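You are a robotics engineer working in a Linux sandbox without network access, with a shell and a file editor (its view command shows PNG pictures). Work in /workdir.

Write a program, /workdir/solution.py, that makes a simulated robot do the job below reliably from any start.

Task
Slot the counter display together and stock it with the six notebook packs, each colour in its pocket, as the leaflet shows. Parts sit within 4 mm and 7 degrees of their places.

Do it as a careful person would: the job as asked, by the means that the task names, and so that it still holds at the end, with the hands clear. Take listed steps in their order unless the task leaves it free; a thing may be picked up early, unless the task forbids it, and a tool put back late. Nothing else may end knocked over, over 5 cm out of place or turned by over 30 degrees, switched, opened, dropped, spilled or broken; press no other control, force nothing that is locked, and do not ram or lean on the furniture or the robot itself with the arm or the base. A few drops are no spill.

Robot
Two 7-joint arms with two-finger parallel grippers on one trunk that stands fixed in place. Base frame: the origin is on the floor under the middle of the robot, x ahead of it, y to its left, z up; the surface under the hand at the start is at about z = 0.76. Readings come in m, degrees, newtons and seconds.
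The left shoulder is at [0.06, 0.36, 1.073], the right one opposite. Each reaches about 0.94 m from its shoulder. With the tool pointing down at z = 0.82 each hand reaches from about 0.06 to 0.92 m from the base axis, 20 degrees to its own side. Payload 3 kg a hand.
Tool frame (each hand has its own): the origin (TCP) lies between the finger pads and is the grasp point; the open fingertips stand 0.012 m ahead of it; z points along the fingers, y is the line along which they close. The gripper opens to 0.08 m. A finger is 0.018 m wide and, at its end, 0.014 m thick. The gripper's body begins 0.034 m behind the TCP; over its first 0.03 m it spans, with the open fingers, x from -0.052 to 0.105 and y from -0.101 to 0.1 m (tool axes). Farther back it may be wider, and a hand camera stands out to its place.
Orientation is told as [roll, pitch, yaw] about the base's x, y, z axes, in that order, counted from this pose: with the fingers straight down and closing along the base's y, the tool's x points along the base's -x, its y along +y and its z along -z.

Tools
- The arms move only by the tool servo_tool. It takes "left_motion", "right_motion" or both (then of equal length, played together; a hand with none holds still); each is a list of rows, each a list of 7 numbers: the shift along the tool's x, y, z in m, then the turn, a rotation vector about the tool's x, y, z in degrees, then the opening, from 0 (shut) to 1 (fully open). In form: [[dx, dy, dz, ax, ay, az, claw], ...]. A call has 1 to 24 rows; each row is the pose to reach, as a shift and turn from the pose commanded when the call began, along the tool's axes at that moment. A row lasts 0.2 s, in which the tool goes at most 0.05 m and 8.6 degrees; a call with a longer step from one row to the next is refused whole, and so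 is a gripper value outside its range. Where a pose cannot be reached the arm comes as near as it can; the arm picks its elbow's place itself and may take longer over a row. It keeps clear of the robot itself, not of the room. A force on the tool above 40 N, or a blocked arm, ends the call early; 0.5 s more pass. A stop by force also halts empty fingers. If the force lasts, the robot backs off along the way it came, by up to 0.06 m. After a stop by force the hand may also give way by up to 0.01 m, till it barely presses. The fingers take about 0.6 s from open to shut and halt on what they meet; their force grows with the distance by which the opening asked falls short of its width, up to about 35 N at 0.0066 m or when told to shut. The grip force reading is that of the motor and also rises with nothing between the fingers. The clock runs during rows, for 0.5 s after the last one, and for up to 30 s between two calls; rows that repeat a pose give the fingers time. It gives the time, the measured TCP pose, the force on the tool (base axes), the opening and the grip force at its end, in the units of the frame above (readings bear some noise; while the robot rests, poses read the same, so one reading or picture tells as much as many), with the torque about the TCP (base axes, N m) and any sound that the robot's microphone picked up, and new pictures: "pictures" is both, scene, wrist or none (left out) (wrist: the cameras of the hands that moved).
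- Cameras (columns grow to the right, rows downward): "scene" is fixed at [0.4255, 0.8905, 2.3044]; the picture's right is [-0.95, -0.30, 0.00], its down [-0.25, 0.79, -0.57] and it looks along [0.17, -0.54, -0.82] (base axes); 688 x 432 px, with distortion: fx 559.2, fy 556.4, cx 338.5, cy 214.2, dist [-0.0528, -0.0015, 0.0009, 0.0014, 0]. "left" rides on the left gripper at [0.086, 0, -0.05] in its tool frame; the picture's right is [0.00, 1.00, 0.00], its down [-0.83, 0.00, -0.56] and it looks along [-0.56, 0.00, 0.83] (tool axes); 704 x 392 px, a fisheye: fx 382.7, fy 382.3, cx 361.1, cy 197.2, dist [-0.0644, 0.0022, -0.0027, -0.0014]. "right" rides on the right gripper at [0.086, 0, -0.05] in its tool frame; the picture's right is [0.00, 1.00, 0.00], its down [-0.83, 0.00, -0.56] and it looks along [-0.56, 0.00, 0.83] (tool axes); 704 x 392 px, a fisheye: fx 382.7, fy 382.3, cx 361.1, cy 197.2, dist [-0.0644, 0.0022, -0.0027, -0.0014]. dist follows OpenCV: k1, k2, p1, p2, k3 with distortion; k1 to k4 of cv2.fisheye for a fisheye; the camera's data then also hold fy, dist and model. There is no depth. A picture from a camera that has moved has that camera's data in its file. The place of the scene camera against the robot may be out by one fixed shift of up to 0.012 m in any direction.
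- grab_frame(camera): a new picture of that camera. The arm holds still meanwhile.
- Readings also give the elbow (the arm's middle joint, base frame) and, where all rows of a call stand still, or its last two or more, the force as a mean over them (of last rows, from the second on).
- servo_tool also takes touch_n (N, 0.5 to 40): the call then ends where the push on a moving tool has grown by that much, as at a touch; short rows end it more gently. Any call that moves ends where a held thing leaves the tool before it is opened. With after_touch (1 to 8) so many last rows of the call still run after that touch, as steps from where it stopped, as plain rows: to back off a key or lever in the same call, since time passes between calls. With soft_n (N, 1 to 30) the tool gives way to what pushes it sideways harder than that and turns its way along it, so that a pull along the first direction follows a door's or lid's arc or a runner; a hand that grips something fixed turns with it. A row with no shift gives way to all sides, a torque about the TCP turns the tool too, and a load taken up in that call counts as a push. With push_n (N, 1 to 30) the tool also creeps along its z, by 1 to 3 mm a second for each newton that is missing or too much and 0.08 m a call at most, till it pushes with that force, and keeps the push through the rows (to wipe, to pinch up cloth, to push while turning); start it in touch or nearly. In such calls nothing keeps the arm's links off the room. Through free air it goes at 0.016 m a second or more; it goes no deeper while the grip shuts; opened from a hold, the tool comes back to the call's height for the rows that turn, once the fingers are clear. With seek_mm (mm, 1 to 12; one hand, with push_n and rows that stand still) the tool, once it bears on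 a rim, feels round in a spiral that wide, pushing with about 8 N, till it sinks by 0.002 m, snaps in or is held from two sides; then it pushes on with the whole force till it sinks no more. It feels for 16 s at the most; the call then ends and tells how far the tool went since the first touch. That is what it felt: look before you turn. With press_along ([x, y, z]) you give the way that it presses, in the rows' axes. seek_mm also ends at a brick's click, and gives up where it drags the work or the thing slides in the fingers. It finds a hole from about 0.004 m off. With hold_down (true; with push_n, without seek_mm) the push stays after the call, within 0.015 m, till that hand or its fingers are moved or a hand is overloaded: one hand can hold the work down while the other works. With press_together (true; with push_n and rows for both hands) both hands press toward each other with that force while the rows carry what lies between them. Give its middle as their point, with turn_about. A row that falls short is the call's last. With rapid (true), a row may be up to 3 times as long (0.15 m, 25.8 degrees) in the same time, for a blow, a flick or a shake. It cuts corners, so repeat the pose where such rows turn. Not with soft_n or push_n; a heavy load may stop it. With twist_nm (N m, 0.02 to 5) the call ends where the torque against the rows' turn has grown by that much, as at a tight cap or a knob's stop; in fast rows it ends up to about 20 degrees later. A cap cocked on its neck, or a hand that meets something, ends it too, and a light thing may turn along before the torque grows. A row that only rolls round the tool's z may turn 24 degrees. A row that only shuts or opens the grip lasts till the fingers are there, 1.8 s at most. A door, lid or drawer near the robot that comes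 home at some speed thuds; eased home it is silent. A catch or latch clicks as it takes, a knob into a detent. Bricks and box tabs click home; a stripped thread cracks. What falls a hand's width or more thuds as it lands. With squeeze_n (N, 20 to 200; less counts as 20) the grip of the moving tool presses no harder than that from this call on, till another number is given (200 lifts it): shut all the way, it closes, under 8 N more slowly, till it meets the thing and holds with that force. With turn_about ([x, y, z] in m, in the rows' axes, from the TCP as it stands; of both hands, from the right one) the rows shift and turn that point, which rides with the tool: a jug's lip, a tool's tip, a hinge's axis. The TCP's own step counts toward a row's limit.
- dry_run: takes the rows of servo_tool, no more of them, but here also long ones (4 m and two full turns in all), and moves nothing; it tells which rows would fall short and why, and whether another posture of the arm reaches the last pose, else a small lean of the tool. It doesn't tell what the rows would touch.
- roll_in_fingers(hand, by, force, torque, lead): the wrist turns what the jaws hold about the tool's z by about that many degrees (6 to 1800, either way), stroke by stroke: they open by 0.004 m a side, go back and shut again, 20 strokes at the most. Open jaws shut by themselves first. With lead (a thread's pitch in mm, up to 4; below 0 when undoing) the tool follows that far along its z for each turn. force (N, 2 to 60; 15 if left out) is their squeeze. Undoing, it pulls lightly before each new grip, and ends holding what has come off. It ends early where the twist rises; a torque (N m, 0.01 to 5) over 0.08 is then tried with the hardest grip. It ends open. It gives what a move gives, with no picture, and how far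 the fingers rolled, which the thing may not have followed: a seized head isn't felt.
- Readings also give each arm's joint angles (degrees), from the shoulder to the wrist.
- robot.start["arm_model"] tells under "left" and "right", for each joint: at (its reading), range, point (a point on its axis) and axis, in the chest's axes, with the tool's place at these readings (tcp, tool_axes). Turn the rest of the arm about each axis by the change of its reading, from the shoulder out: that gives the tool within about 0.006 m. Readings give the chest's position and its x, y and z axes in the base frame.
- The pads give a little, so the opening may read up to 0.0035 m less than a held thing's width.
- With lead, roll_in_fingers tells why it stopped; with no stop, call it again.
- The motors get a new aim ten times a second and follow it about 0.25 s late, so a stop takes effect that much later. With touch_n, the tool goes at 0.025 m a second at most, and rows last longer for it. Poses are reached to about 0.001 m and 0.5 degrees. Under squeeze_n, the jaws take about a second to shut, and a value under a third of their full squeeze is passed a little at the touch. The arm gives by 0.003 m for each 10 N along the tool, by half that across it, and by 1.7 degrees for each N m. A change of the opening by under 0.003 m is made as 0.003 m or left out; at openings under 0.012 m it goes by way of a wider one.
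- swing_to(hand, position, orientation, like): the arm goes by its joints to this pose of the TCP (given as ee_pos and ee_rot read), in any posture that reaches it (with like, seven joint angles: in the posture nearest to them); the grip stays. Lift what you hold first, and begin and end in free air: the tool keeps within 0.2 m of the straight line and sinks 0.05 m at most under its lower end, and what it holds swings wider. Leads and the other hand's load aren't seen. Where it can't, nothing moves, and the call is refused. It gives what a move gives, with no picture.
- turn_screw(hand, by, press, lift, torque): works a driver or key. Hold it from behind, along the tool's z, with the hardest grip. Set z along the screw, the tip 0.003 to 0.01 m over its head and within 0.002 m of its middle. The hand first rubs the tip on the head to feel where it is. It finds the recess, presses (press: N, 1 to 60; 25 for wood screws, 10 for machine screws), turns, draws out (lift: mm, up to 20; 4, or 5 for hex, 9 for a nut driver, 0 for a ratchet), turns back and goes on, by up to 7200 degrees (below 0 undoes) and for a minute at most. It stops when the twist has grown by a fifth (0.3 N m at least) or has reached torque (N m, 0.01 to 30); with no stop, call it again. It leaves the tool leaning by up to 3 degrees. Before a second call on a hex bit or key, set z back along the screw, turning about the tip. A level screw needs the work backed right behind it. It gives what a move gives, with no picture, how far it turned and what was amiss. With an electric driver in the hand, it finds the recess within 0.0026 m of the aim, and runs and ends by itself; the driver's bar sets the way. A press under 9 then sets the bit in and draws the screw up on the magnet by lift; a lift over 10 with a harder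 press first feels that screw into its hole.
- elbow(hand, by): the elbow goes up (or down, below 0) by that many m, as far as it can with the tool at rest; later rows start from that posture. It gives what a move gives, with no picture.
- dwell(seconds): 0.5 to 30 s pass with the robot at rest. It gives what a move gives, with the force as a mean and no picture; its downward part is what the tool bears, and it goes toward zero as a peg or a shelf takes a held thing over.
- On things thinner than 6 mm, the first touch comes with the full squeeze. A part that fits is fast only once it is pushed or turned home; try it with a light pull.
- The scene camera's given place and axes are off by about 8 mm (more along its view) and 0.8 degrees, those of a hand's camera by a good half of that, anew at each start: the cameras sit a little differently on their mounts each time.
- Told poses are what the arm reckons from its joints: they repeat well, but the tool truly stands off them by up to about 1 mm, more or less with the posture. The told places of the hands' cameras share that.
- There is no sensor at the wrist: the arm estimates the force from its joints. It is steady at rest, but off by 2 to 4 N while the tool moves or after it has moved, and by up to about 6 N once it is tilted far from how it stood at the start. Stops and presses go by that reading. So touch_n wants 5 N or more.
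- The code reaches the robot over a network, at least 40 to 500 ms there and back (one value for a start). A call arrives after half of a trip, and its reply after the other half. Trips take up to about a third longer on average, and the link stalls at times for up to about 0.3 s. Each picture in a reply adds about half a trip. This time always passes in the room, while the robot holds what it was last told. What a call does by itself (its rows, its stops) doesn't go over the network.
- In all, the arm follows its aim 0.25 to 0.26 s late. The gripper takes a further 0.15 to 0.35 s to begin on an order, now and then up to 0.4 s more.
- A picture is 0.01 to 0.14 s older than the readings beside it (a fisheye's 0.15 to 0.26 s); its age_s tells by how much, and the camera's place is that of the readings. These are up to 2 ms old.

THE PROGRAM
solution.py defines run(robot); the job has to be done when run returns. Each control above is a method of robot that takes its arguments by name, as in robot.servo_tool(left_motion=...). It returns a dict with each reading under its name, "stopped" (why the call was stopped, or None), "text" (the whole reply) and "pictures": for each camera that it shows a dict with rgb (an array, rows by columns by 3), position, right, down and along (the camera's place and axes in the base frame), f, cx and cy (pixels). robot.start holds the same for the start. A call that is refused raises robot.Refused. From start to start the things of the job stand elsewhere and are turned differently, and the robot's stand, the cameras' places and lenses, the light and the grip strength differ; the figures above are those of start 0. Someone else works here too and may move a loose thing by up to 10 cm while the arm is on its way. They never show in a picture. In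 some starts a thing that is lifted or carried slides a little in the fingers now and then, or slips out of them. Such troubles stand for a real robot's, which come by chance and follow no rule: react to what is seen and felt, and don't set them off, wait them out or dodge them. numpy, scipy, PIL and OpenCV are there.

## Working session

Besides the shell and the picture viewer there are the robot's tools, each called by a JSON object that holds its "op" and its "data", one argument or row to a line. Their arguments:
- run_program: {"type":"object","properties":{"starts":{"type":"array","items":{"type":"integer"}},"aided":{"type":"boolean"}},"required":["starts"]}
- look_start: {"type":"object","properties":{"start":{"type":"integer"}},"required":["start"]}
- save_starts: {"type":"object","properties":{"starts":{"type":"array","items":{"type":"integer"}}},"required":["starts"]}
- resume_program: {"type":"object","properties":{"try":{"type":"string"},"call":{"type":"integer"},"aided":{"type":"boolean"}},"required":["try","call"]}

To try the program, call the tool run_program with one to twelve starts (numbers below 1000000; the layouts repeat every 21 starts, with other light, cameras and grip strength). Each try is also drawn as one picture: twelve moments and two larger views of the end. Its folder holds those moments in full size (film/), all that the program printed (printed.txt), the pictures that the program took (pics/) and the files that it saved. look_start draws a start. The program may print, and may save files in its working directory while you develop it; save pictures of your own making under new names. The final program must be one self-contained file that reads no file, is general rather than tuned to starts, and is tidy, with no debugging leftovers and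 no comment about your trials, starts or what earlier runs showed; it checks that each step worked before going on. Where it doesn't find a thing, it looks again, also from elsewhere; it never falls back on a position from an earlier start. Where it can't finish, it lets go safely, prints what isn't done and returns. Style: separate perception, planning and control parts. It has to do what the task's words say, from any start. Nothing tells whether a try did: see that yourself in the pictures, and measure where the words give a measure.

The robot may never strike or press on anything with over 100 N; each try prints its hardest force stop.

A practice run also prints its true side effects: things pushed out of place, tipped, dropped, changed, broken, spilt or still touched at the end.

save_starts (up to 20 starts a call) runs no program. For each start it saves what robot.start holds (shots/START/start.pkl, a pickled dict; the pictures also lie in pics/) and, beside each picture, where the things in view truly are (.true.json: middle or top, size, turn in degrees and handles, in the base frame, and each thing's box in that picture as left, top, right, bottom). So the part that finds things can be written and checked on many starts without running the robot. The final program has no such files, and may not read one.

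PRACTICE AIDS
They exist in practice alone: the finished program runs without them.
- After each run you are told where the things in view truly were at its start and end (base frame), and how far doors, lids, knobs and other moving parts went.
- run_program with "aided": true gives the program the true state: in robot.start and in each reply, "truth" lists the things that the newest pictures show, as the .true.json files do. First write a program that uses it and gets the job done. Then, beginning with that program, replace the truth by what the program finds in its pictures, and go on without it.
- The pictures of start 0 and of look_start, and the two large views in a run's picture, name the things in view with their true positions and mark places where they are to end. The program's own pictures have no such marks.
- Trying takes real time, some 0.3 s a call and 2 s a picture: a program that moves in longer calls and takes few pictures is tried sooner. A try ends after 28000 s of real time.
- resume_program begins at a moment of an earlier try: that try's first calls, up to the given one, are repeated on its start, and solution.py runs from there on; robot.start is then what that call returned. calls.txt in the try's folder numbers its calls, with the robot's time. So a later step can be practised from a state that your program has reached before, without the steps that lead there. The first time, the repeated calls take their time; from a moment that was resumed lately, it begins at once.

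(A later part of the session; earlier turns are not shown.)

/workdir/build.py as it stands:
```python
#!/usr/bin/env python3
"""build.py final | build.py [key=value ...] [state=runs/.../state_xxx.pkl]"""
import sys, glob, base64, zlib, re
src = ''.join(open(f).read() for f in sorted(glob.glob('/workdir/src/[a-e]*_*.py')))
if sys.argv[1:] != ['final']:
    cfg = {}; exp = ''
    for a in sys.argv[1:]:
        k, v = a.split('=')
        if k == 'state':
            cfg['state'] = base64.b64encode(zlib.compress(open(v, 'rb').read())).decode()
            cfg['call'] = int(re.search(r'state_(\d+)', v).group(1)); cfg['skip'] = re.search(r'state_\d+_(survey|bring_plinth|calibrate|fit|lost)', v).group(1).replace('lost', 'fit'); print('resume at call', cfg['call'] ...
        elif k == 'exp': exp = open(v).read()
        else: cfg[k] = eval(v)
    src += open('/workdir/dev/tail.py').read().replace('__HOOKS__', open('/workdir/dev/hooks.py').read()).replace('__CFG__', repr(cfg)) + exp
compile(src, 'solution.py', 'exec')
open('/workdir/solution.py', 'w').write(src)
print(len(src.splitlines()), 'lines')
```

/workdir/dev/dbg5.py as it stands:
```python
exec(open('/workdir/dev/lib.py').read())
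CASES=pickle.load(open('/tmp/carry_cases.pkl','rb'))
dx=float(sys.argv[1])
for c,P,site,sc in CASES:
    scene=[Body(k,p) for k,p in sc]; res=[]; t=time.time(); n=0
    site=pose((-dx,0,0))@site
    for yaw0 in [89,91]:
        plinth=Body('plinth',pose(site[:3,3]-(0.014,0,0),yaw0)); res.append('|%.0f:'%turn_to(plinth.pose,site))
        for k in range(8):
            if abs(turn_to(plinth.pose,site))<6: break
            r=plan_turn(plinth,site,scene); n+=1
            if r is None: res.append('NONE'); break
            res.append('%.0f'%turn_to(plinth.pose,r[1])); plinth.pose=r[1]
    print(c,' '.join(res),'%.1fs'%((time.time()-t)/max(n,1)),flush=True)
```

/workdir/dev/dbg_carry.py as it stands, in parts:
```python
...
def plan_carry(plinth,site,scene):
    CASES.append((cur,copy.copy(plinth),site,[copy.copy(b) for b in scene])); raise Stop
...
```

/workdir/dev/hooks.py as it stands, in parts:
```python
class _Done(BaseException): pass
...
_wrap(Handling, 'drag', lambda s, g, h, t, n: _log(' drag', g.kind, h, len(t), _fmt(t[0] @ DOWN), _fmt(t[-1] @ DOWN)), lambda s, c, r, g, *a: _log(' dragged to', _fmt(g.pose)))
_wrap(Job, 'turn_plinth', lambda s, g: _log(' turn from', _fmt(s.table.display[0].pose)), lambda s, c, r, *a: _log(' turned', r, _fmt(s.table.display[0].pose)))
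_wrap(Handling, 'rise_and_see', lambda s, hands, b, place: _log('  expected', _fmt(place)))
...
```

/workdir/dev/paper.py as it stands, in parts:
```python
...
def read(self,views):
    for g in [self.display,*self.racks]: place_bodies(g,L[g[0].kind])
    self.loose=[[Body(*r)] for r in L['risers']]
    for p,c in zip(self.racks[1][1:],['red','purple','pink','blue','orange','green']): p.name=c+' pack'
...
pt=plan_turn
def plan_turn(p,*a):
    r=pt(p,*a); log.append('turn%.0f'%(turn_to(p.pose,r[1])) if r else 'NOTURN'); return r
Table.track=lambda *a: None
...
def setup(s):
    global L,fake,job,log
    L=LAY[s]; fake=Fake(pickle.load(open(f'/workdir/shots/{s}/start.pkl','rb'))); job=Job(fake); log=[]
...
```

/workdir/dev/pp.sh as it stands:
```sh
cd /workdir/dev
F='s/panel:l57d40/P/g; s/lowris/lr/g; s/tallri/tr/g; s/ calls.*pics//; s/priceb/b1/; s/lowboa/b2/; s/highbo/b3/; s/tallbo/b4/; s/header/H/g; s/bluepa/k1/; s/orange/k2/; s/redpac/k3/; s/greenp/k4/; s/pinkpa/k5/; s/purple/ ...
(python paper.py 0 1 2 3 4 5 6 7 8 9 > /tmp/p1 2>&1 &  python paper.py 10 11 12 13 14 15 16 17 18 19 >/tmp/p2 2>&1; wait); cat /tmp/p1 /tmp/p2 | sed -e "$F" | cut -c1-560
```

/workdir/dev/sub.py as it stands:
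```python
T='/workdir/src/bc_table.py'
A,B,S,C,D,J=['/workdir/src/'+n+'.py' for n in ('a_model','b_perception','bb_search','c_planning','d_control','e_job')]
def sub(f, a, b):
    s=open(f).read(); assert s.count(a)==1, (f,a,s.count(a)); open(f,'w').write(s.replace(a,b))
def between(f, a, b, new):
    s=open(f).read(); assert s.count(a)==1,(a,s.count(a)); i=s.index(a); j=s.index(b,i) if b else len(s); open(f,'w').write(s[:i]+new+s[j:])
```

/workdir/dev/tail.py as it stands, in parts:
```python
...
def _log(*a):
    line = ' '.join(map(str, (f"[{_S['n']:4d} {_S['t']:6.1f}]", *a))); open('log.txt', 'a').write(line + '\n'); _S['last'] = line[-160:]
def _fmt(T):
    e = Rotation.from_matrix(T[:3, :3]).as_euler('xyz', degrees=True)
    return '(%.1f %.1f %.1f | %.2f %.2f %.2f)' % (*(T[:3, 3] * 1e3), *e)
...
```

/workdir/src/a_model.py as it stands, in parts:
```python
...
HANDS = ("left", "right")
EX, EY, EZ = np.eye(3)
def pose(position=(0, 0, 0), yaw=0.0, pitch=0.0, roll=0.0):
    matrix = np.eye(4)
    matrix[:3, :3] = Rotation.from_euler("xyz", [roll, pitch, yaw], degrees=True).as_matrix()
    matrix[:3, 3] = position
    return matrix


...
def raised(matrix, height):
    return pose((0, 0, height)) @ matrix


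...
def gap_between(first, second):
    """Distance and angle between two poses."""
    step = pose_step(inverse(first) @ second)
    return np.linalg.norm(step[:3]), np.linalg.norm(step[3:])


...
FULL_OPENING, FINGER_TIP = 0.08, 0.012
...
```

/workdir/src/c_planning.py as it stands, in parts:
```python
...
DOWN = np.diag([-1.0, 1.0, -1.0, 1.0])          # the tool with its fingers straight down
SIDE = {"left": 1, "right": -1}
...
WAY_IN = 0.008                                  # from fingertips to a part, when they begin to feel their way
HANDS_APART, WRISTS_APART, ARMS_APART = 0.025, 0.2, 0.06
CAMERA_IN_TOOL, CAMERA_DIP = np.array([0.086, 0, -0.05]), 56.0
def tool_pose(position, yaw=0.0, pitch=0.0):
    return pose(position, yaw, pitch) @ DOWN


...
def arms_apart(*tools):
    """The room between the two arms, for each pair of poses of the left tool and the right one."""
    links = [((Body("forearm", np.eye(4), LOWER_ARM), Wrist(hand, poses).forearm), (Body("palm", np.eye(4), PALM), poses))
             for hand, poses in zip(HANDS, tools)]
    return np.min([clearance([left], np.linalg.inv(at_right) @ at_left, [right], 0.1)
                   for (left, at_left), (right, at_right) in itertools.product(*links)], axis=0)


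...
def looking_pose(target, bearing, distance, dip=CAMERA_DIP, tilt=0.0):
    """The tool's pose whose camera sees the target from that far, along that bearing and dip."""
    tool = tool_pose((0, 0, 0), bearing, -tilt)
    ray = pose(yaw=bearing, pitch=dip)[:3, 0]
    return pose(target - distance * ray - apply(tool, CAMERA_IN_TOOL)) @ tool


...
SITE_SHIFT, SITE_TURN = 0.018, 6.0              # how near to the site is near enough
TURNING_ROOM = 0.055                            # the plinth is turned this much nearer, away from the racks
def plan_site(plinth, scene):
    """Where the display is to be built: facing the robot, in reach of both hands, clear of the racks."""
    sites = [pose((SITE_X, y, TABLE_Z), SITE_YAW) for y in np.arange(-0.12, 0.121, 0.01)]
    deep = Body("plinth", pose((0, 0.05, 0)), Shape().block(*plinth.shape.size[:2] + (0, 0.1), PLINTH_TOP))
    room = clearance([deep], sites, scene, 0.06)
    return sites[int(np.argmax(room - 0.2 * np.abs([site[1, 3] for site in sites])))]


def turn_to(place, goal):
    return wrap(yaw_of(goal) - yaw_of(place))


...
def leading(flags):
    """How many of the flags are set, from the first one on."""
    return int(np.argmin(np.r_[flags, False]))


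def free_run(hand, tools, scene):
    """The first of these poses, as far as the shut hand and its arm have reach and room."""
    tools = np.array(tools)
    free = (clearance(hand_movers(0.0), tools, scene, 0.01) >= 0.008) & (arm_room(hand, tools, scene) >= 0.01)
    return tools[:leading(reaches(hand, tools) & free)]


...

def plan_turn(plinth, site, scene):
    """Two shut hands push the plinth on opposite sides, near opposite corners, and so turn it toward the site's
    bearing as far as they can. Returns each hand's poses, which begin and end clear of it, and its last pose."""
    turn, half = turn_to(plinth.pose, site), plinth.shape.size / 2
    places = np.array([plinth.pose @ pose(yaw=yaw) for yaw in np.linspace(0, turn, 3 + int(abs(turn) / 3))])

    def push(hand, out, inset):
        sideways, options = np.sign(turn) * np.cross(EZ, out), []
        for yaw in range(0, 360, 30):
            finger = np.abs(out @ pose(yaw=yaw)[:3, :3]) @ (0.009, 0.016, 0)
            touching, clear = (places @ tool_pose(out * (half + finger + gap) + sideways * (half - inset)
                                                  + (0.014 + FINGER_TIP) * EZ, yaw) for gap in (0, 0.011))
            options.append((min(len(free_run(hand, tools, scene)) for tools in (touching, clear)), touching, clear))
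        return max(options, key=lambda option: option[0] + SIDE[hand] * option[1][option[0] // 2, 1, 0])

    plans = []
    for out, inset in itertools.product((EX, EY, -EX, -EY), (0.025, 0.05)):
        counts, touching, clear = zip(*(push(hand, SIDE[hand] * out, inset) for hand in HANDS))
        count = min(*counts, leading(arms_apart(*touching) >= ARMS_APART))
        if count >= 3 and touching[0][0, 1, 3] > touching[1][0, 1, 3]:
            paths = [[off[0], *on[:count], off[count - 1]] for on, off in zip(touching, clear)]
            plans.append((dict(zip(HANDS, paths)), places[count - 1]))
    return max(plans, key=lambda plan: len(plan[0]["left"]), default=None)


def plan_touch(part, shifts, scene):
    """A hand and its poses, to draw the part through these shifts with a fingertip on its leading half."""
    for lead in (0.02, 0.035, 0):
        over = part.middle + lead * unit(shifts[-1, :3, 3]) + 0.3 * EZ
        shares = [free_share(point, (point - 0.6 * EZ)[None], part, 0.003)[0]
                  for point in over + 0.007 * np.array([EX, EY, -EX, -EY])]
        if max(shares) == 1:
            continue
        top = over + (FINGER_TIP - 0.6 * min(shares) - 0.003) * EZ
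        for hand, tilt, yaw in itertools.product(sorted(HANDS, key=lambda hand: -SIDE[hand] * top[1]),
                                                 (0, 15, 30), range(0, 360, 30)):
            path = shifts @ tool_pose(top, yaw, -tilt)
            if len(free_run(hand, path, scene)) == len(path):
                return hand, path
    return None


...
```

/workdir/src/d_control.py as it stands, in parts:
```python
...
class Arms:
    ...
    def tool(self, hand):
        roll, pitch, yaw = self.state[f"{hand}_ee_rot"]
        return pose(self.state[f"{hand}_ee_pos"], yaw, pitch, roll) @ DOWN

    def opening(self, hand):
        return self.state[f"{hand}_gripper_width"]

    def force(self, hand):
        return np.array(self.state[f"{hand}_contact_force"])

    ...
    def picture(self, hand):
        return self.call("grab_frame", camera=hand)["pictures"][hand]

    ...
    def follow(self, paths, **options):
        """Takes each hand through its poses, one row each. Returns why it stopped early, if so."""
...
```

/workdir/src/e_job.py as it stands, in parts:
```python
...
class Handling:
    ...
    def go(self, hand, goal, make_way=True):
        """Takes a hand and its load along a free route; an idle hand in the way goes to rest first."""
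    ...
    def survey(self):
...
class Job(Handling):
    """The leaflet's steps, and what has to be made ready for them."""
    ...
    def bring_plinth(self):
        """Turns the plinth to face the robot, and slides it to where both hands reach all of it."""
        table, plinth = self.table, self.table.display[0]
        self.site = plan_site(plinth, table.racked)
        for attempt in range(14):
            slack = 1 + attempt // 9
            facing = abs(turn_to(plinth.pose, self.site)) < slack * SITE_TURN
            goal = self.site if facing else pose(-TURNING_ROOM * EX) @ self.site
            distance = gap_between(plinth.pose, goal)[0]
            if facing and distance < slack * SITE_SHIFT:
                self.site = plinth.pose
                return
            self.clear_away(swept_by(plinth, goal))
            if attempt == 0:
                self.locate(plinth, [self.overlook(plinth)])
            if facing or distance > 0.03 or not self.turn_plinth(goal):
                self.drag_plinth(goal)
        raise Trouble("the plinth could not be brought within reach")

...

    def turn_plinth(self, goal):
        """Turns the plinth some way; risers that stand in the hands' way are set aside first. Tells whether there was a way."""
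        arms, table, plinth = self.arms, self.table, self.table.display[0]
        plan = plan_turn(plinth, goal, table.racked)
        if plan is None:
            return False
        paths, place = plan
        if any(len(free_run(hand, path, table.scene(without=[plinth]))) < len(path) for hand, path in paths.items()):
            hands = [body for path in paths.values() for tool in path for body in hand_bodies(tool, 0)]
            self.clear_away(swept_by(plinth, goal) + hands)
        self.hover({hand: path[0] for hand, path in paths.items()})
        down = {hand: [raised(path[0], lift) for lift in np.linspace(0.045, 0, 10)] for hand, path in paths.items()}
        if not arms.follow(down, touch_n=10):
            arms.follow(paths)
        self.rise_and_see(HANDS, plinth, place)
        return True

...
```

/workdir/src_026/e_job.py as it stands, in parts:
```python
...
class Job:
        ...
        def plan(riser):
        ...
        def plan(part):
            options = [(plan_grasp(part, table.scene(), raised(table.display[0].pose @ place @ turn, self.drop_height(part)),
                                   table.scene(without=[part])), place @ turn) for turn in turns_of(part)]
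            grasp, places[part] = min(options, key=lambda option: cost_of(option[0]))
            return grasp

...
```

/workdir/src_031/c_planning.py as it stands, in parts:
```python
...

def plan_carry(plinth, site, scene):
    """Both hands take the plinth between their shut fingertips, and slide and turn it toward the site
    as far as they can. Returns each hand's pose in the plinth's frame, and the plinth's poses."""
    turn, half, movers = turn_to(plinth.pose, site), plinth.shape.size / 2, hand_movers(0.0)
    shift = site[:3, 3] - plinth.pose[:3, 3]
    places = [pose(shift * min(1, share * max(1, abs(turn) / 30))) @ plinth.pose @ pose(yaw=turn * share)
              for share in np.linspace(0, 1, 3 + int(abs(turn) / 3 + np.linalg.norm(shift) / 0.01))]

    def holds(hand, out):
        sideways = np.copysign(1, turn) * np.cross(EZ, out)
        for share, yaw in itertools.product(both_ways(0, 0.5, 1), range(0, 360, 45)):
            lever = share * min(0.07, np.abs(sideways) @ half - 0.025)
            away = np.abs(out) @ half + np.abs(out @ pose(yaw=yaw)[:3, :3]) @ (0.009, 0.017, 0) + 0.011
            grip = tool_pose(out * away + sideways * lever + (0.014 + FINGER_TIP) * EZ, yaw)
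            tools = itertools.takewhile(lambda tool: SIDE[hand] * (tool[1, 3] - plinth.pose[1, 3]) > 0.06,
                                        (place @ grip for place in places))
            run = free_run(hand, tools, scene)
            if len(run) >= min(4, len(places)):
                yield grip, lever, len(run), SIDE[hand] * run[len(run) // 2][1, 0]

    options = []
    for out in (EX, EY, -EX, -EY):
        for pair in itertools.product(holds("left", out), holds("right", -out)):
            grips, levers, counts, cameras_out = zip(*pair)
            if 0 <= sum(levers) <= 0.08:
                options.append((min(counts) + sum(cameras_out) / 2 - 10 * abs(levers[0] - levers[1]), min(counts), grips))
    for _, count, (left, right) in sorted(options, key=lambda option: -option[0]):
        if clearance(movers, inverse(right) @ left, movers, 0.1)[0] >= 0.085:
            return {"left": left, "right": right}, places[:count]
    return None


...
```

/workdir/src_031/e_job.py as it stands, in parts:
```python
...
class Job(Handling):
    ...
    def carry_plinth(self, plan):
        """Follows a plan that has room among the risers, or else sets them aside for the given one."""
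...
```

```bash
cd /workdir; cat > dev/x_turn.py <<'E'

def _work(self):
    a, t = self.arms, self.table
    a.aim = {h: a.tool(h) for h in HANDS}; a.claw = {h: 0.0 for h in HANDS}
    pl = t.display[0]; pl.pose = pose((0.4592, -0.045, 0.76), -127.92)
    paths, place = plan_turn(pl, pose((0.475, -0.05, 0.76), -90), t.racked)
    _log([_fmt(paths[h][0] @ DOWN) for h in HANDS], [_fmt(a.tool(h) @ DOWN) for h in HANDS])
    for i in range(len(paths['left'])):
        r = a.follow({h: [paths[h][i]] for h in HANDS})
        _log(i, r and r[:90], *[f"{a.force(h)} {(a.tool(h) - paths[h][i])[:3, 3] * 1e3}" for h in HANDS])
    raise _Done()
Job.work = _work
E
python build.py state=runs/035_start42/state_0014_bring_plinth.pkl exp=dev/x_turn.py
```

```text
resume at call 14
3090 lines
```

{"op": "resume_program", "data": {
  "try": "035_start42",
  "call": 112
}}

```text
start 42: the program ran to its end; ended at 346 s after 17 calls; force stops 1, the hardest at 40 N; side effects: none; picture: runs/036_start42/film.png
truly, at the start (base frame, m): display plinth middle [0.747, -0.062, 0.773], turned 136.0 degrees; stepped side panel middle [0.78, 0.274, 0.842], turned -90.0 degrees; stepped side panel middle [0.82, 0.274, 0.842], turned -90.0 degrees; stepped side panel middle [0.86, 0.274, 0.842], turned -90.0 degrees; price board middle [0.62, 0.265, 0.788], turned -90.0 degrees; low cross board middle [0.7, 0.265, 0.803], turned -90.0 degrees; high cross board middle [0.74, 0.265, 0.818], turned -90.0 degrees; tall cross board middle [0.9, 0.265, 0.833], turned -90.0 degrees; low riser middle [0.542, 0.264, 0.775], turned 112.0 degrees; low riser middle [0.481, 0.075, 0.775], turned 63.0 degrees; tall riser middle [0.506, -0.312, 0.79], turned -153.0 degrees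; tall riser middle [0.435, -0.107, 0.79], turned -162.0 degrees; blue notebook pack middle [0.756, -0.438, 0.839], turned -85.0 degrees; orange notebook pack middle [0.804, -0.303, 0.839], turned -85.0 degrees; red notebook pack middle [0.684, -0.314, 0.839], turned -85.0 degrees; green notebook pack middle [0.816, -0.432, 0.839], turned -85.0 degrees
truly, at the end (base frame, m): display plinth middle [0.461, -0.045, 0.773], turned -94.0 degrees; stepped side panel middle [0.78, 0.274, 0.842], turned -90.0 degrees; stepped side panel middle [0.82, 0.274, 0.842], turned -90.0 degrees; stepped side panel middle [0.86, 0.274, 0.842], turned -90.0 degrees; price board middle [0.62, 0.265, 0.788], turned -90.0 degrees; low cross board middle [0.7, 0.265, 0.803], turned -90.0 degrees; high cross board middle [0.74, 0.265, 0.818], turned -90.0 degrees; tall cross board middle [0.9, 0.265, 0.833], turned -90.0 degrees; low riser middle [0.542, 0.264, 0.775], turned 112.0 degrees; low riser middle [0.414, 0.212, 0.775], turned 0.0 degrees; tall riser middle [0.538, -0.364, 0.79], turned -180.0 degrees; tall riser middle [0.391, -0.386, 0.79], turned -90.0 degrees; blue notebook pack middle [0.756, -0.438, 0.839], turned -85.0 degrees; orange notebook pack middle [0.804, -0.303, 0.839], turned -85.0 degrees; red notebook pack middle [0.684, -0.314, 0.839], turned -85.0 degrees; green notebook pack middle [0.816, -0.432, 0.839], turned -85.0 degrees
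[  31  345.6] DEV STOP
```

```bash
cd /workdir; cat runs/036_start42/log.txt | cut -c1-330; grep -n "plinth" src/a_model.py | head; sed -n '/^def plinth_shape/,/^def /p' src/a_model.py
```

```text
[  14  323.9] ['(502.2 126.6 786.0 | 0.00 0.00 -97.92)', '(416.2 -216.6 786.0 | 0.00 0.00 82.08)'] ['(502.0 126.1 785.9 | 0.00 -0.10 -98.00)', '(416.4 -216.5 785.3 | -0.30 0.20 82.10)']
[  15  326.4]   two hands 1 Q [54.6, 27.0, -23.0, 134.8, 28.1, 22.4, -90.4] [46.7, 15.1, -18.6, 156.0, 27.4, 11.1, -80.4] F [ 0.1 -0.3  0.1] [-1.5 -1.5  1.7] miss 0.6 0.5
[  15  326.4] 0 None [ 0.1 -0.3  0.1] [ 0.2718  0.5244 -0.1   ] [-1.5 -1.5  1.7] [ 0.0282 -0.0244  0.5   ]
[  16  327.6]   two hands 1 Q [55.7, 26.8, -22.9, 135.2, 27.8, 22.1, -89.0] [47.4, 16.0, -18.8, 154.4, 26.9, 12.0, -79.2] F [ 0.9  0.5 -1.1] [-1.6 -0.8  0.6] miss 0.6 0.8
[  16  327.6] 1 None [ 0.9  0.5 -1.1] [0.532  0.1019 0.2   ] [-1.6 -0.8  0.6] [-0.232  -0.7019  0.3   ]
[  17  328.8]   two hands 1 Q [57.1, 26.1, -23.7, 136.5, 27.8, 21.9, -85.8] [46.1, 16.4, -18.5, 153.4, 26.0, 12.6, -81.8] F [ 1.3  0.3 -0.1] [-4.  -2.5  2.2] miss 1.0 1.2
[  17  328.8] 2 None [ 1.3  0.3 -0.1] [0.1704 0.87   0.4   ] [-4.  -2.5  2.2] [-0.4704 -0.97    0.6   ]
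[  18  330.0]   two hands 1 Q [58.1, 25.5, -24.2, 137.9, 28.3, 21.0, -83.1] [44.6, 16.9, -17.9, 152.4, 25.3, 12.7, -84.5] F [1.1 3.5 2.3] [-3.1 -4.3  3.5] miss 1.9 1.5
[  18  330.0] 3 None [1.1 3.5 2.3] [1.1726 1.3055 0.8   ] [-3.1 -4.3  3.5] [-0.5726 -1.3055  0.6   ]
[  19  331.1]   two hands 1 Q [60.3, 25.1, -25.6, 139.2, 30.1, 20.6, -81.6] [43.7, 17.6, -17.9, 151.1, 24.1, 13.8, -86.9] F [ 2.5  3.4 -2.1] [-4.  -4.8  3.2] miss 2.3 1.9
[  19  331.1] 4 None [ 2.5  3.4 -2.1] [0.821  2.0111 0.6   ] [-4.  -4.8  3.2] [-0.321  -1.8111  0.6   ]
[  20  332.4]   two hands 1 Q [61.2, 24.4, -25.8, 140.5, 31.0, 19.9, -78.9] [42.5, 18.1, -17.3, 150.1, 23.4, 13.8, -89.5] F [ 3.2  2.6 -2.3] [-4.3 -4.1  1.5] miss 2.4 2.5
[  20  332.4] 5 None [ 3.2  2.6 -2.3] [0.9983 2.0883 0.8   ] [-4.3 -4.1  1.5] [-0.7983 -2.3883  0.1   ]
[  21  333.6]   two hands 1 Q [62.2, 23.9, -26.1, 141.7, 31.6, 19.2, -76.3] [41.0, 18.8, -16.6, 148.7, 22.8, 14.7, -92.2] F [ 3.1  4.9 -1.3] [-4.4 -5.7  0.1] miss 3.1 2.4
[  21  333.6] 6 None [ 3.1  4.9 -1.3] [1.4867 2.7383 0.2   ] [-4.4 -5.7  0.1] [-0.7867 -2.2383 -0.1   ]
[  22  334.8]   two hands 1 Q [63.6, 23.3, -26.5, 143.0, 32.0, 18.7, -73.4] [40.1, 19.5, -16.3, 147.3, 21.8, 15.5, -94.4] F [2.4 5.2 0.2] [-1.6 -5.1 -0.1] miss 2.1 2.4
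[  22  334.8] 7 None [2.4 5.2 0.2] [0.3687 2.0612 0.1   ] [-1.6 -5.1 -0.1] [-0.2687 -2.3612 -0.4   ]
[  23  336.0]   two hands 1 Q [64.0, 22.6, -26.3, 144.0, 33.2, 18.4, -71.3] [39.1, 20.2, -15.9, 146.1, 20.9, 15.6, -96.6] F [ 1.7  5.1 -1.7] [-2.5 -5.8 -1.7] miss 2.7 3.2
[  23  336.0] 8 None [ 1.7  5.1 -1.7] [0.9266 2.5561 0.3   ] [-2.5 -5.8 -1.7] [-0.2266 -3.0561 -0.8   ]
[  24  337.1]   two hands 1 Q [65.4, 22.3, -26.8, 144.9, 33.5, 18.0, -68.1] [40.0, 21.0, -16.9, 144.4, 22.2, 16.9, -100.7] F [2.6 6.  0. ] [-2.2 -5.8  1. ] miss 2.5 3.1
[  24  337.1] 9 None [2.6 6.  0. ] [1.1429 2.2216 0.1   ] [-2.2 -5.8  1. ] [ 0.1571 -3.0216 -0.4   ]
[  25  338.4]   two hands 1 Q [67.0, 21.8, -27.3, 146.0, 33.8, 17.5, -64.7] [39.3, 21.7, -16.7, 142.9, 21.1, 17.8, -102.4] F [1.8 6.1 1.1] [-1.9 -6.7 -1.4] miss 2.2 2.8
[  25  338.4] 10 None [1.8 6.1 1.1] [ 0.1001  2.1553 -0.3   ] [-1.9 -6.7 -1.4] [-0.0001 -2.7553 -0.3   ]
[  26  339.6]   two hands 1 Q [68.5, 21.4, -27.8, 146.9, 34.1, 17.2, -61.4] [38.0, 22.4, -15.8, 141.6, 20.4, 18.3, -105.3] F [0.6 3.9 1. ] [-3.  -4.9  0.6] miss 2.7 3.2
[  26  339.6] 11 None [0.6 3.9 1. ] [ 0.1809  2.6539 -0.4   ] [-3.  -4.9  0.6] [ 0.3191 -3.1539 -0.1   ]
[  27  340.9]   two hands 1 Q [69.8, 20.9, -28.1, 147.8, 34.6, 16.9, -58.2] [37.4, 23.1, -15.5, 140.1, 19.4, 19.1, -107.0] F [ 0.2  4.9 -0.4] [-1.1 -8.3 -0.9] miss 2.5 3.4
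[  27  340.9] 12 None [ 0.2  4.9 -0.4] [0.1681 2.4135 0.4   ] [-1.1 -8.3 -0.9] [ 0.3319 -3.3135 -0.4   ]
[  28  342.1]   two hands 1 Q [70.7, 20.4, -27.9, 148.7, 35.7, 16.1, -55.7] [36.2, 23.8, -14.6, 138.6, 19.0, 19.6, -109.4] F [0.2 3.8 0.2] [-1.3 -7.5 -1.1] miss 2.5 3.1
[  28  342.1] 13 None [0.2 3.8 0.2] [-0.2552  2.4292  0.2   ] [-1.3 -7.5 -1.1] [ 0.7552 -2.9292 -0.6   ]
[  29  343.3]   two hands 1 Q [72.1, 20.1, -28.3, 149.3, 36.0, 15.9, -52.5] [35.8, 24.5, -14.4, 137.1, 17.8, 20.3, -110.9] F [ 0.   6.5 -0.3] [-0.2 -6.1 -0.7] miss 2.9 3.4
[  29  343.3] 14 None [ 0.   6.5 -0.3] [ 0.1942  2.8954 -0.2   ] [-0.2 -6.1 -0.7] [ 0.9058 -3.1954 -0.5   ]
[  30  344.4]   two hands 1 Q [73.7, 19.9, -28.7, 149.9, 36.2, 15.8, -48.9] [34.9, 25.2, -13.7, 135.6, 17.0, 21.1, -113.2] F [1.5 6.8 1.4] [-0.2 -7.  -0.7] miss 2.8 3.3
[  30  344.4] 15 None [1.5 6.8 1.4] [ 0.5     2.7058 -0.2   ] [-0.2 -7.  -0.7] [ 1.1    -3.1058 -0.6   ]
[  31  345.6]   two hands 1 Q [74.3, 19.7, -29.8, 150.7, 38.3, 15.5, -51.4] [33.8, 24.8, -13.5, 136.3, 17.2, 20.7, -114.6] F [ 0.7  0.4 -0.2] [-2.3 -1.1 -0.5] miss 0.4 0.7
[  31  345.6] 16 None [ 0.7  0.4 -0.2] [0.1    0.4058 0.    ] [-2.3 -1.1 -0.5] [ 0.3    -0.5058 -0.3   ]
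[  31  345.6] DEV STOP
[  31  345.6] end; cpu 1
184:def plinth_shape():
252:    "plinth": plinth_shape(),
312:    """One of the leaflet's steps: the name of a part and its place on the plinth, later the part itself."""
def plinth_shape():
    shape = Shape().block(0.27, 0.193, PLINTH_TOP)
    for x in SLOT_X:
        shape.recess((x, SLOT_Y), 0.0046, 0.1412, PLINTH_TOP, SLOT_DEPTH)
    for x in HOLE_X:
        shape.recess((x, HOLE_Y), 0.0148, 0.0148, PLINTH_TOP, SLOT_DEPTH)
    return shape


def panel_shape():
```

```bash
cd /workdir; cat > /tmp/e3.py <<'E'
exec(open('/workdir/dev/sub.py').read())
between(C,'def plan_turn(plinth, site, scene):','def plan_touch(', '''def plan_carry(plinth, site, scene):
    """Both hands take the plinth between their shut fingertips, and turn and slide it toward the site as far as they
    can. At its long sides they keep apart by pushing near opposite corners, which serves only to turn it.
    Returns each hand's poses, which begin and end clear of the plinth, and its last pose."""
    turn, half, shift = turn_to(plinth.pose, site), plinth.shape.size / 2, site[:3, 3] - plinth.pose[:3, 3]
    places = np.array([pose(shift * min(1, share * max(1, abs(turn) / 30))) @ plinth.pose @ pose(yaw=turn * share)
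                       for share in np.linspace(0, 1, 3 + int(abs(turn) / 3 + np.linalg.norm(shift) / 0.01))])

    def hold(hand, out, lever):
        point, options = out * half + np.sign(turn) * lever * np.cross(EZ, out) + (0.014 + FINGER_TIP) * EZ, []
        for yaw in range(0, 360, 30):
            finger = np.abs(out @ pose(yaw=yaw)[:3, :3]) @ (0.009, 0.016, 0)
            pressing, clear = (places @ tool_pose(point + out * (finger + gap), yaw) for gap in (-0.005, 0.011))
            options.append((min(len(free_run(hand, tools, scene)) for tools in (pressing, clear)), pressing, clear))
        return max(options, key=lambda option: option[0] + SIDE[hand] * option[1][option[0] // 2, 1, 0])

    plans, holds = [], [(EX, 0), (EX, 0.04), (EX, 0.07)] + [(EY, 0.085), (EY, 0.11)] * bool(abs(turn) >= SITE_TURN)
    for (out, lever), sign in itertools.product(holds, (1, -1)):
        counts, pressing, clear = zip(*(hold(hand, sign * SIDE[hand] * out, lever) for hand in HANDS))
        count = min(*counts, leading(arms_apart(*pressing) >= ARMS_APART))
        if count >= 3 and pressing[0][0, 1, 3] > pressing[1][0, 1, 3]:
            paths = [[off[0], on[0], *on[:count], on[count - 1], off[count - 1]] for on, off in zip(pressing, clear)]
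            plans.append((dict(zip(HANDS, paths)), places[count - 1]))
    return max(plans, key=lambda plan: len(plan[0]["left"]), default=None)


''')
sub(J,'''            if facing or distance > 0.03 or not self.turn_plinth(goal):''','''            if distance > (0.1 if facing else 0.035) or not self.carry_plinth(goal):''')
sub(J,'''    def turn_plinth(self, goal):
        """Turns the plinth some way; risers that stand in the hands' way are set aside first. Tells whether there was a way."""''','''    def carry_plinth(self, goal):
        """Takes the plinth some way between both hands, with risers set aside for them. Tells whether there was a way."""''')
sub(J,'plan = plan_turn(plinth, goal, table.racked)','plan = plan_carry(plinth, goal, table.racked)')
E
python /tmp/e3.py; sed -i 's/plan_turn/plan_carry/g' dev/paper.py dev/dbg5.py; sed -i "s/'turn_plinth'/'carry_plinth'/" dev/hooks.py; sed -i "s/'turn%.0f'%(turn_to(p.pose,r\[1\]))/'turn%.0f\/%.0f'%(turn_to(p.pose,r[1]),1e3*gap_between(p.pose,r[1])[0])/" dev/paper.py; bash dev/pp.sh | sed -e 's/ P P .*|/ ... /' | cut -c1-250; grep -c TROUBLE /tmp/p1 /tmp/p2
```

```text
0 [ 0.53 -0.05] tr:r0d40 lr:l0d24 dr20 turn36/16 tr:r0d40 turn83/0 turn14/0 turn0/55 ...  560 24s
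1 [ 0.5156 -0.0587] lr:r0d13 lr:l0d13 dr20 ...  487 14s
2 [ 0.53 -0.06] tr:r0d40 tr:r0d40 lr:l0d13 dr20 turn-73/19 tr:r0d40 tr:r0d40 turn-17/0 NOTURN dl20 NOTURN dr20 NOTURN dl20 NOTURN dr20 NOTURN dr20 NOTURN dr20 NOTURN dl20 NOTURN dr20 NOTURN dr20 NOTURN dr20 NOTURN dl20 TROUBLE the plinth could not be
3 [ 0.5157 -0.0659] tr:r0d40 lr:r0d24 dr20 ...  489 14s
4 [0.5167 0.0289] tr:r0d40 lr:l0d13 dl20 ...  488 14s
5 [ 0.5324 -0.    ] tr:l0d40 lr:l0d13 dr11 NUDGE20 lr:r-30d13 dr20 turn-88/17 tr:l0d40 turn0/16 NOTURN dl20 ...  561 19s
6 [ 0.53 -0.1 ] tr:r0d40 lr:l30d24 lr:l0d24 dr20 turn27/18 turn0/55 ...  526 18s
7 [ 0.53 -0.06] tr:r0d40 lr:r0d13 lr:r0d24p20u dr20 turn-12/17 turn0/55 ...  558 19s
8 [ 0.516 -0.021] lr:l0d24 lr:r0d24 dr20 ...  498 15s
9 [ 0.53 -0.06] tr:r0d40 lr:r0d24 dr20 turn-12/17 turn0/55 ...  521 17s
10 [0.53 0.07] tr:r0d40 lr:l0d24 dl20 turn-14/18 turn0/55 ...  520 18s
11 [ 0.53 -0.09] tr:r0d40 lr:l0d24 lr:l0d24 dr11 NUDGE60 tr:r30d40 dr20 turn90/20 tr:r0d40 turn45/0 turn42/0 turn0/55 ...  599 27s
12 [0.53 0.03] tr:r0d40 lr:l0d24 lr:l0d24 dl20 turn10/19 tr:r0d40 turn0/55 ...  550 18s
13 [0.517  0.0405] tr:l0d40 lr:r0d24 lr:l0d13 dl20 ...  514 15s
14 [0.53 0.05] tr:l0d40 lr:r0d24 lr:r0d24 dr11 NUDGE80 dl20 turn-13/19 tr:l0d40 turn0/55 ...  550 20s
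15 [ 0.5174 -0.0809] tr:r0d40 lr:l0d24 lr:r0d13p20u dr20 ...  501 14s
16 [ 0.53 -0.07] tr:r0d40 lr:l0d13 lr:r0d24 dr20 turn6/18 tr:r0d40 turn0/55 ...  541 19s
17 [0.53 0.05] lr:r0d24 dl20 turn-59/16 tr:l0d40 turn0/55 ...  517 18s
18 [0.5134 0.0278] lr:l0d24 lr:r0d24 dl11 NUDGE110 tr:l30d40p20d TWIST dl20 ...  533 17s
19 [ 0.5152 -0.0995] tr:r0d40 lr:l0d24 lr:l0d24 dr20 ...  512 15s
/tmp/p1:1
/tmp/p2:0
```

```bash
cd /workdir; nproc; sed -i 's/0.025, 0.2, 0.06/0.025, 0.2, 0.05/' src/c_planning.py; cd dev; cat > dbg5.py <<'E'
exec(open('/workdir/dev/paper.py').read().split("if __name__")[0])
rng=np.random.default_rng(int(sys.argv[1]))
for c in map(int,sys.argv[2:]):
    setup(c); job.survey(); scene=job.table.racked; plinth=job.table.display[0]
    site=plan_site(plinth,scene); spot=pose(-TURNING_ROOM*EX)@site; res=[]
    for yaw0 in [90-rng.uniform(0,30),90+rng.uniform(0,30)]:
        plinth.pose=pose(spot[:3,3]+(*rng.uniform(-.02,.02,2),0),yaw0); res.append('|%.0f:'%turn_to(plinth.pose,site))
        for k in range(9):
            facing=abs(turn_to(plinth.pose,site))<6
            r=pt(plinth,site if facing else spot,scene)
            if r is None: res.append('NONE'); break
            res.append('%.0f/%.0f'%(turn_to(plinth.pose,r[1]),1e3*gap_between(plinth.pose,r[1])[0])); plinth.pose=r[1]@pose((*rng.uniform(-.004,.004,2),0),rng.uniform(-2,2))
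            if facing: break
    print(c,' '.join(res),flush=True)
E
(python dbg5.py 1 0 1 2 3 4 5 6 7 8 9 > /tmp/o1 & python dbg5.py 2 10 11 12 13 14 15 16 17 18 19 > /tmp/o2; wait); cat /tmp/o1 /tmp/o2
```

```text
2
0 |-165: -70/23 -96/2 2/55 |151: 69/14 69/3 13/3 -2/55
1 |-172: -76/19 -20/2 -75/3 2/55 |175: 65/17 26/0 68/4 13/3 -1/58
2 |-172: -72/11 -20/2 -78/3 -4/55 |180: 46/18 49/4 45/3 39/4 1/56
3 |-180: -40/16 -55/1 -88/1 1/53 |172: 95/14 62/4 15/3 0/54
4 |-169: -77/16 -54/3 -39/2 -1/53 |167: 73/17 63/2 32/2 1/55
5 |-155: -82/16 -74/2 -1/51 |176: 102/18 73/5 0/54
6 |-165: -100/13 -67/2 -2/57 |151: 63/13 90/2 0/56
7 |-168: -66/15 -20/1 -80/3 -1/55 |156: 80/14 61/3 15/3 1/57
8 |-164: -92/26 -74/3 2/59 |166: 92/13 74/4 2/54
9 |-168: -76/20 -94/1 -1/59 |179: 103/12 64/3 16/3 2/54
10 |-172: -90/21 -81/2 -1/57 |171: 104/7 66/4 1/58
11 |-170: -75/8 -17/3 -78/2 -0/56 |152: 70/16 64/3 18/1 -1/59
12 |-168: -91/11 -76/3 2/54 |151: 81/2 68/1 -0/54
13 |-159: -81/20 -76/4 -1/59 |163: 95/8 64/4 7/4 1/56
14 |-151: -66/12 -45/4 -41/1 2/53 |178: 78/11 23/1 70/2 5/51
15 |-163: -97/12 -64/4 1/54 |159: 78/24 80/4 2/53
16 |-159: -91/17 -70/1 -2/53 |153: 74/10 65/5 13/1 2/52
17 |-151: -66/15 -86/4 -1/58 |180: 80/16 26/2 70/3 6/3 -1/56
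18 |-153: -77/19 -79/1 1/51 |151: 81/22 71/3 0/54
19 |-160: -94/8 -66/4 1/57 |152: 63/9 71/2 18/4 1/53
```

```bash
cd /workdir; cat > dev/x_down.py <<'E'

def _work(self):
    a, t = self.arms, self.table
    a.aim = {h: a.tool(h) for h in HANDS}; a.claw['right'] = 0.026 / 0.08
    _log(_fmt(a.tool('right') @ DOWN), a.state['right_joint angles'], a.opening('right'))
    self.go('left', looking_pose(np.array([0.42, -0.33, 0.79]), -75, 0.36, 40))
    for i in range(12):
        r = a.follow({'right': [raised(a.aim['right'], -0.003)]})
        _log(i, r and r[:90], a.force('right'), _fmt(a.tool('right') @ DOWN), a.state['right_joint angles'], a.state['right_wrist_torque'])
        if i in (6, 9): a.picture('left'); a.picture('right')
    raise _Done()
Job.work = _work
E
python build.py state=runs/035_start38/state_0014_bring_plinth.pkl exp=dev/x_down.py
```

```text
resume at call 14
3091 lines
```

{"op": "resume_program", "data": {
  "try": "035_start38",
  "call": 26
}}

```text
start 38: the program ran to its end; ended at 96 s after 18 calls; force stops 2, the hardest at 50 N; side effects: show riser1 is still touched; picture: runs/037_start38/film.png
truly, at the start (base frame, m): display plinth middle [0.749, 0.058, 0.773], turned -31.0 degrees; stepped side panel middle [0.78, 0.374, 0.842], turned -90.0 degrees; stepped side panel middle [0.82, 0.374, 0.842], turned -90.0 degrees; stepped side panel middle [0.86, 0.374, 0.842], turned -90.0 degrees; price board middle [0.62, 0.365, 0.788], turned -90.0 degrees; low cross board middle [0.7, 0.365, 0.803], turned -90.0 degrees; high cross board middle [0.74, 0.365, 0.818], turned -90.0 degrees; tall cross board middle [0.9, 0.365, 0.833], turned -90.0 degrees; low riser middle [0.541, 0.287, 0.775], turned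 -1.0 degrees; low riser middle [0.476, -0.099, 0.775], turned -68.0 degrees; tall riser middle [0.451, -0.225, 0.79], turned 173.0 degrees; tall riser middle [0.553, -0.328, 0.79], turned -33.0 degrees; blue notebook pack middle [0.736, -0.337, 0.839], turned -92.0 degrees; orange notebook pack middle [0.802, -0.21, 0.839], turned -92.0 degrees; red notebook pack middle [0.682, -0.205, 0.839], turned -92.0 degrees; green notebook pack middle [0.796, -0.34, 0.839], turned -92.0 degrees
truly, at the end (base frame, m): display plinth middle [0.749, 0.058, 0.773], turned -31.0 degrees; stepped side panel middle [0.78, 0.374, 0.842], turned -90.0 degrees; stepped side panel middle [0.82, 0.374, 0.842], turned -90.0 degrees; stepped side panel middle [0.86, 0.374, 0.842], turned -90.0 degrees; price board middle [0.62, 0.365, 0.788], turned -90.0 degrees; low cross board middle [0.7, 0.365, 0.803], turned -90.0 degrees; high cross board middle [0.74, 0.365, 0.818], turned -90.0 degrees; tall cross board middle [0.9, 0.365, 0.833], turned -90.0 degrees; low riser middle [0.541, 0.287, 0.775], turned -1.0 degrees; low riser middle [0.391, -0.336, 0.775], turned -91.0 degrees; tall riser middle [0.451, -0.225, 0.79], turned 173.0 degrees; tall riser middle [0.553, -0.328, 0.79], turned -33.0 degrees; blue notebook pack middle [0.736, -0.337, 0.839], turned -92.0 degrees; orange notebook pack middle [0.802, -0.21, 0.839], turned -92.0 degrees; red notebook pack middle [0.682, -0.205, 0.839], turned -92.0 degrees; green notebook pack middle [0.796, -0.34, 0.839], turned -92.0 degrees
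[  32   95.5] DEV STOP
```

```bash
cd /workdir; cat runs/037_start38/log.txt | cut -c1-330; ls runs/037_start38/pics | tail -8
```

```text
[  14   76.2] (390.3 -338.1 813.8 | 0.00 0.30 90.00) [-14.1, 2.6, 16.5, 167.5, -5.7, 10.0, -82.1] 0.0296
[  17   84.0] 0 None [-1.1 -1.1  2.3] (390.3 -338.5 811.0 | 0.10 0.20 90.00) [-14.0, 3.4, 15.9, 167.4, -7.1, 9.5, -81.1] [0.07, 0.12, -0.14]
[  18   84.9] 1 None [-1.6 -0.9  3. ] (390.3 -338.2 807.4 | 0.10 0.20 90.00) [-13.6, 4.4, 15.0, 167.3, -9.0, 8.7, -79.8] [0.08, -0.08, -0.11]
[  19   86.2]    . servo_tool {} STOP row 1 (right hand): the held thing left the tool; the comman r [ 0.3897 -0.3382  0.8046] F[-1.5, -0.9, 3.1] w0.0257
[  19   86.2] 2 stopped in row 1 (right hand): the held thing left the tool; the commanded pose is now the [-1.5 -0.9  3.1] (389.7 -338.2 804.6 | 0.20 0.20 90.00) [-13.3, 5.1, 14.3, 167.1, -10.4, 8.3, -78.7] [0.14, -0.02, -0.06]
[  20   87.1] 3 None [-2.5 -1.4  6.1] (389.8 -338.1 802.4 | 0.20 0.20 90.00) [-12.9, 5.7, 13.5, 167.0, -11.7, 7.8, -77.8] [0.23, 0.01, -0.11]
[  21   87.9] 4 None [-2.9 -2.2  9.4] (389.8 -338.1 801.9 | 0.10 0.30 90.00) [-12.7, 5.9, 13.2, 166.9, -12.2, 7.6, -77.4] [0.19, -0.07, -0.1]
[  22   88.8] 5 None [-6.6 -3.3 24.1] (389.9 -338.1 801.3 | 0.00 0.30 90.00) [-12.5, 6.1, 12.9, 166.9, -12.9, 7.4, -76.9] [0.19, 0.01, -0.09]
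[  23   89.7] 6 None [-8.9 -3.3 35.1] (389.9 -338.1 801.0 | -0.10 0.30 90.00) [-12.5, 6.2, 12.8, 166.8, -13.4, 7.3, -76.5] [0.21, 0.11, -0.1]
[  26   91.4]    . servo_tool {} STOP row 1 (right hand): the force on the tool passed its limit a r [ 0.3905 -0.3378  0.802 ] F[-1.0, 0.0, 6.4] w0.0258
[  26   91.4] 7 stopped in row 1 (right hand): the force on the tool passed its limit at 43 N (the reading [-1.   0.   6.4] (390.5 -337.8 802.0 | -0.10 0.30 90.00) [-12.8, 5.9, 13.2, 167.0, -12.8, 7.3, -76.9] [0.1, -0.04, -0.04]
[  27   92.3] 8 None [-4.5 -2.8 18. ] (390.9 -338.1 801.5 | -0.20 0.30 90.00) [-12.6, 6.1, 12.8, 166.8, -13.5, 7.2, -76.3] [0.14, 0.05, -0.1]
[  28   93.2] 9 None [-7.6 -3.7 29.9] (390.8 -338.1 801.3 | -0.20 0.40 90.00) [-12.5, 6.2, 12.7, 166.8, -14.1, 7.2, -75.9] [0.14, 0.06, -0.11]
[  31   94.5] 10 None [-6.9 -2.4 37.7] (390.9 -338.1 801.2 | -0.30 0.40 90.00) [-12.6, 6.3, 12.6, 166.8, -14.5, 7.0, -75.7] [0.17, 0.13, -0.11]
[  32   95.5]    . servo_tool {} STOP row 1 (right hand): the force on the tool passed its limit a r [ 0.3912 -0.3375  0.8017] F[-2.5, 2.0, 8.7] w0.0257
[  32   95.5] 11 stopped in row 1 (right hand): the force on the tool passed its limit at 50 N (the reading [-2.5  2.   8.7] (391.2 -337.5 801.7 | 0.00 0.30 90.10) [-13.6, 6.0, 14.0, 166.8, -13.2, 7.5, -76.7] [0.12, -0.08, -0.12]
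[  32   95.5] DEV STOP
[  32   95.5] end; cpu 0
046_left.json
046_left.png
047_right.json
047_right.png
052_left.json
052_left.png
053_right.json
053_right.png
```

```bash
cd /workdir; cp -r src src_038; python build.py stoplen=120
```

```text
3079 lines
```

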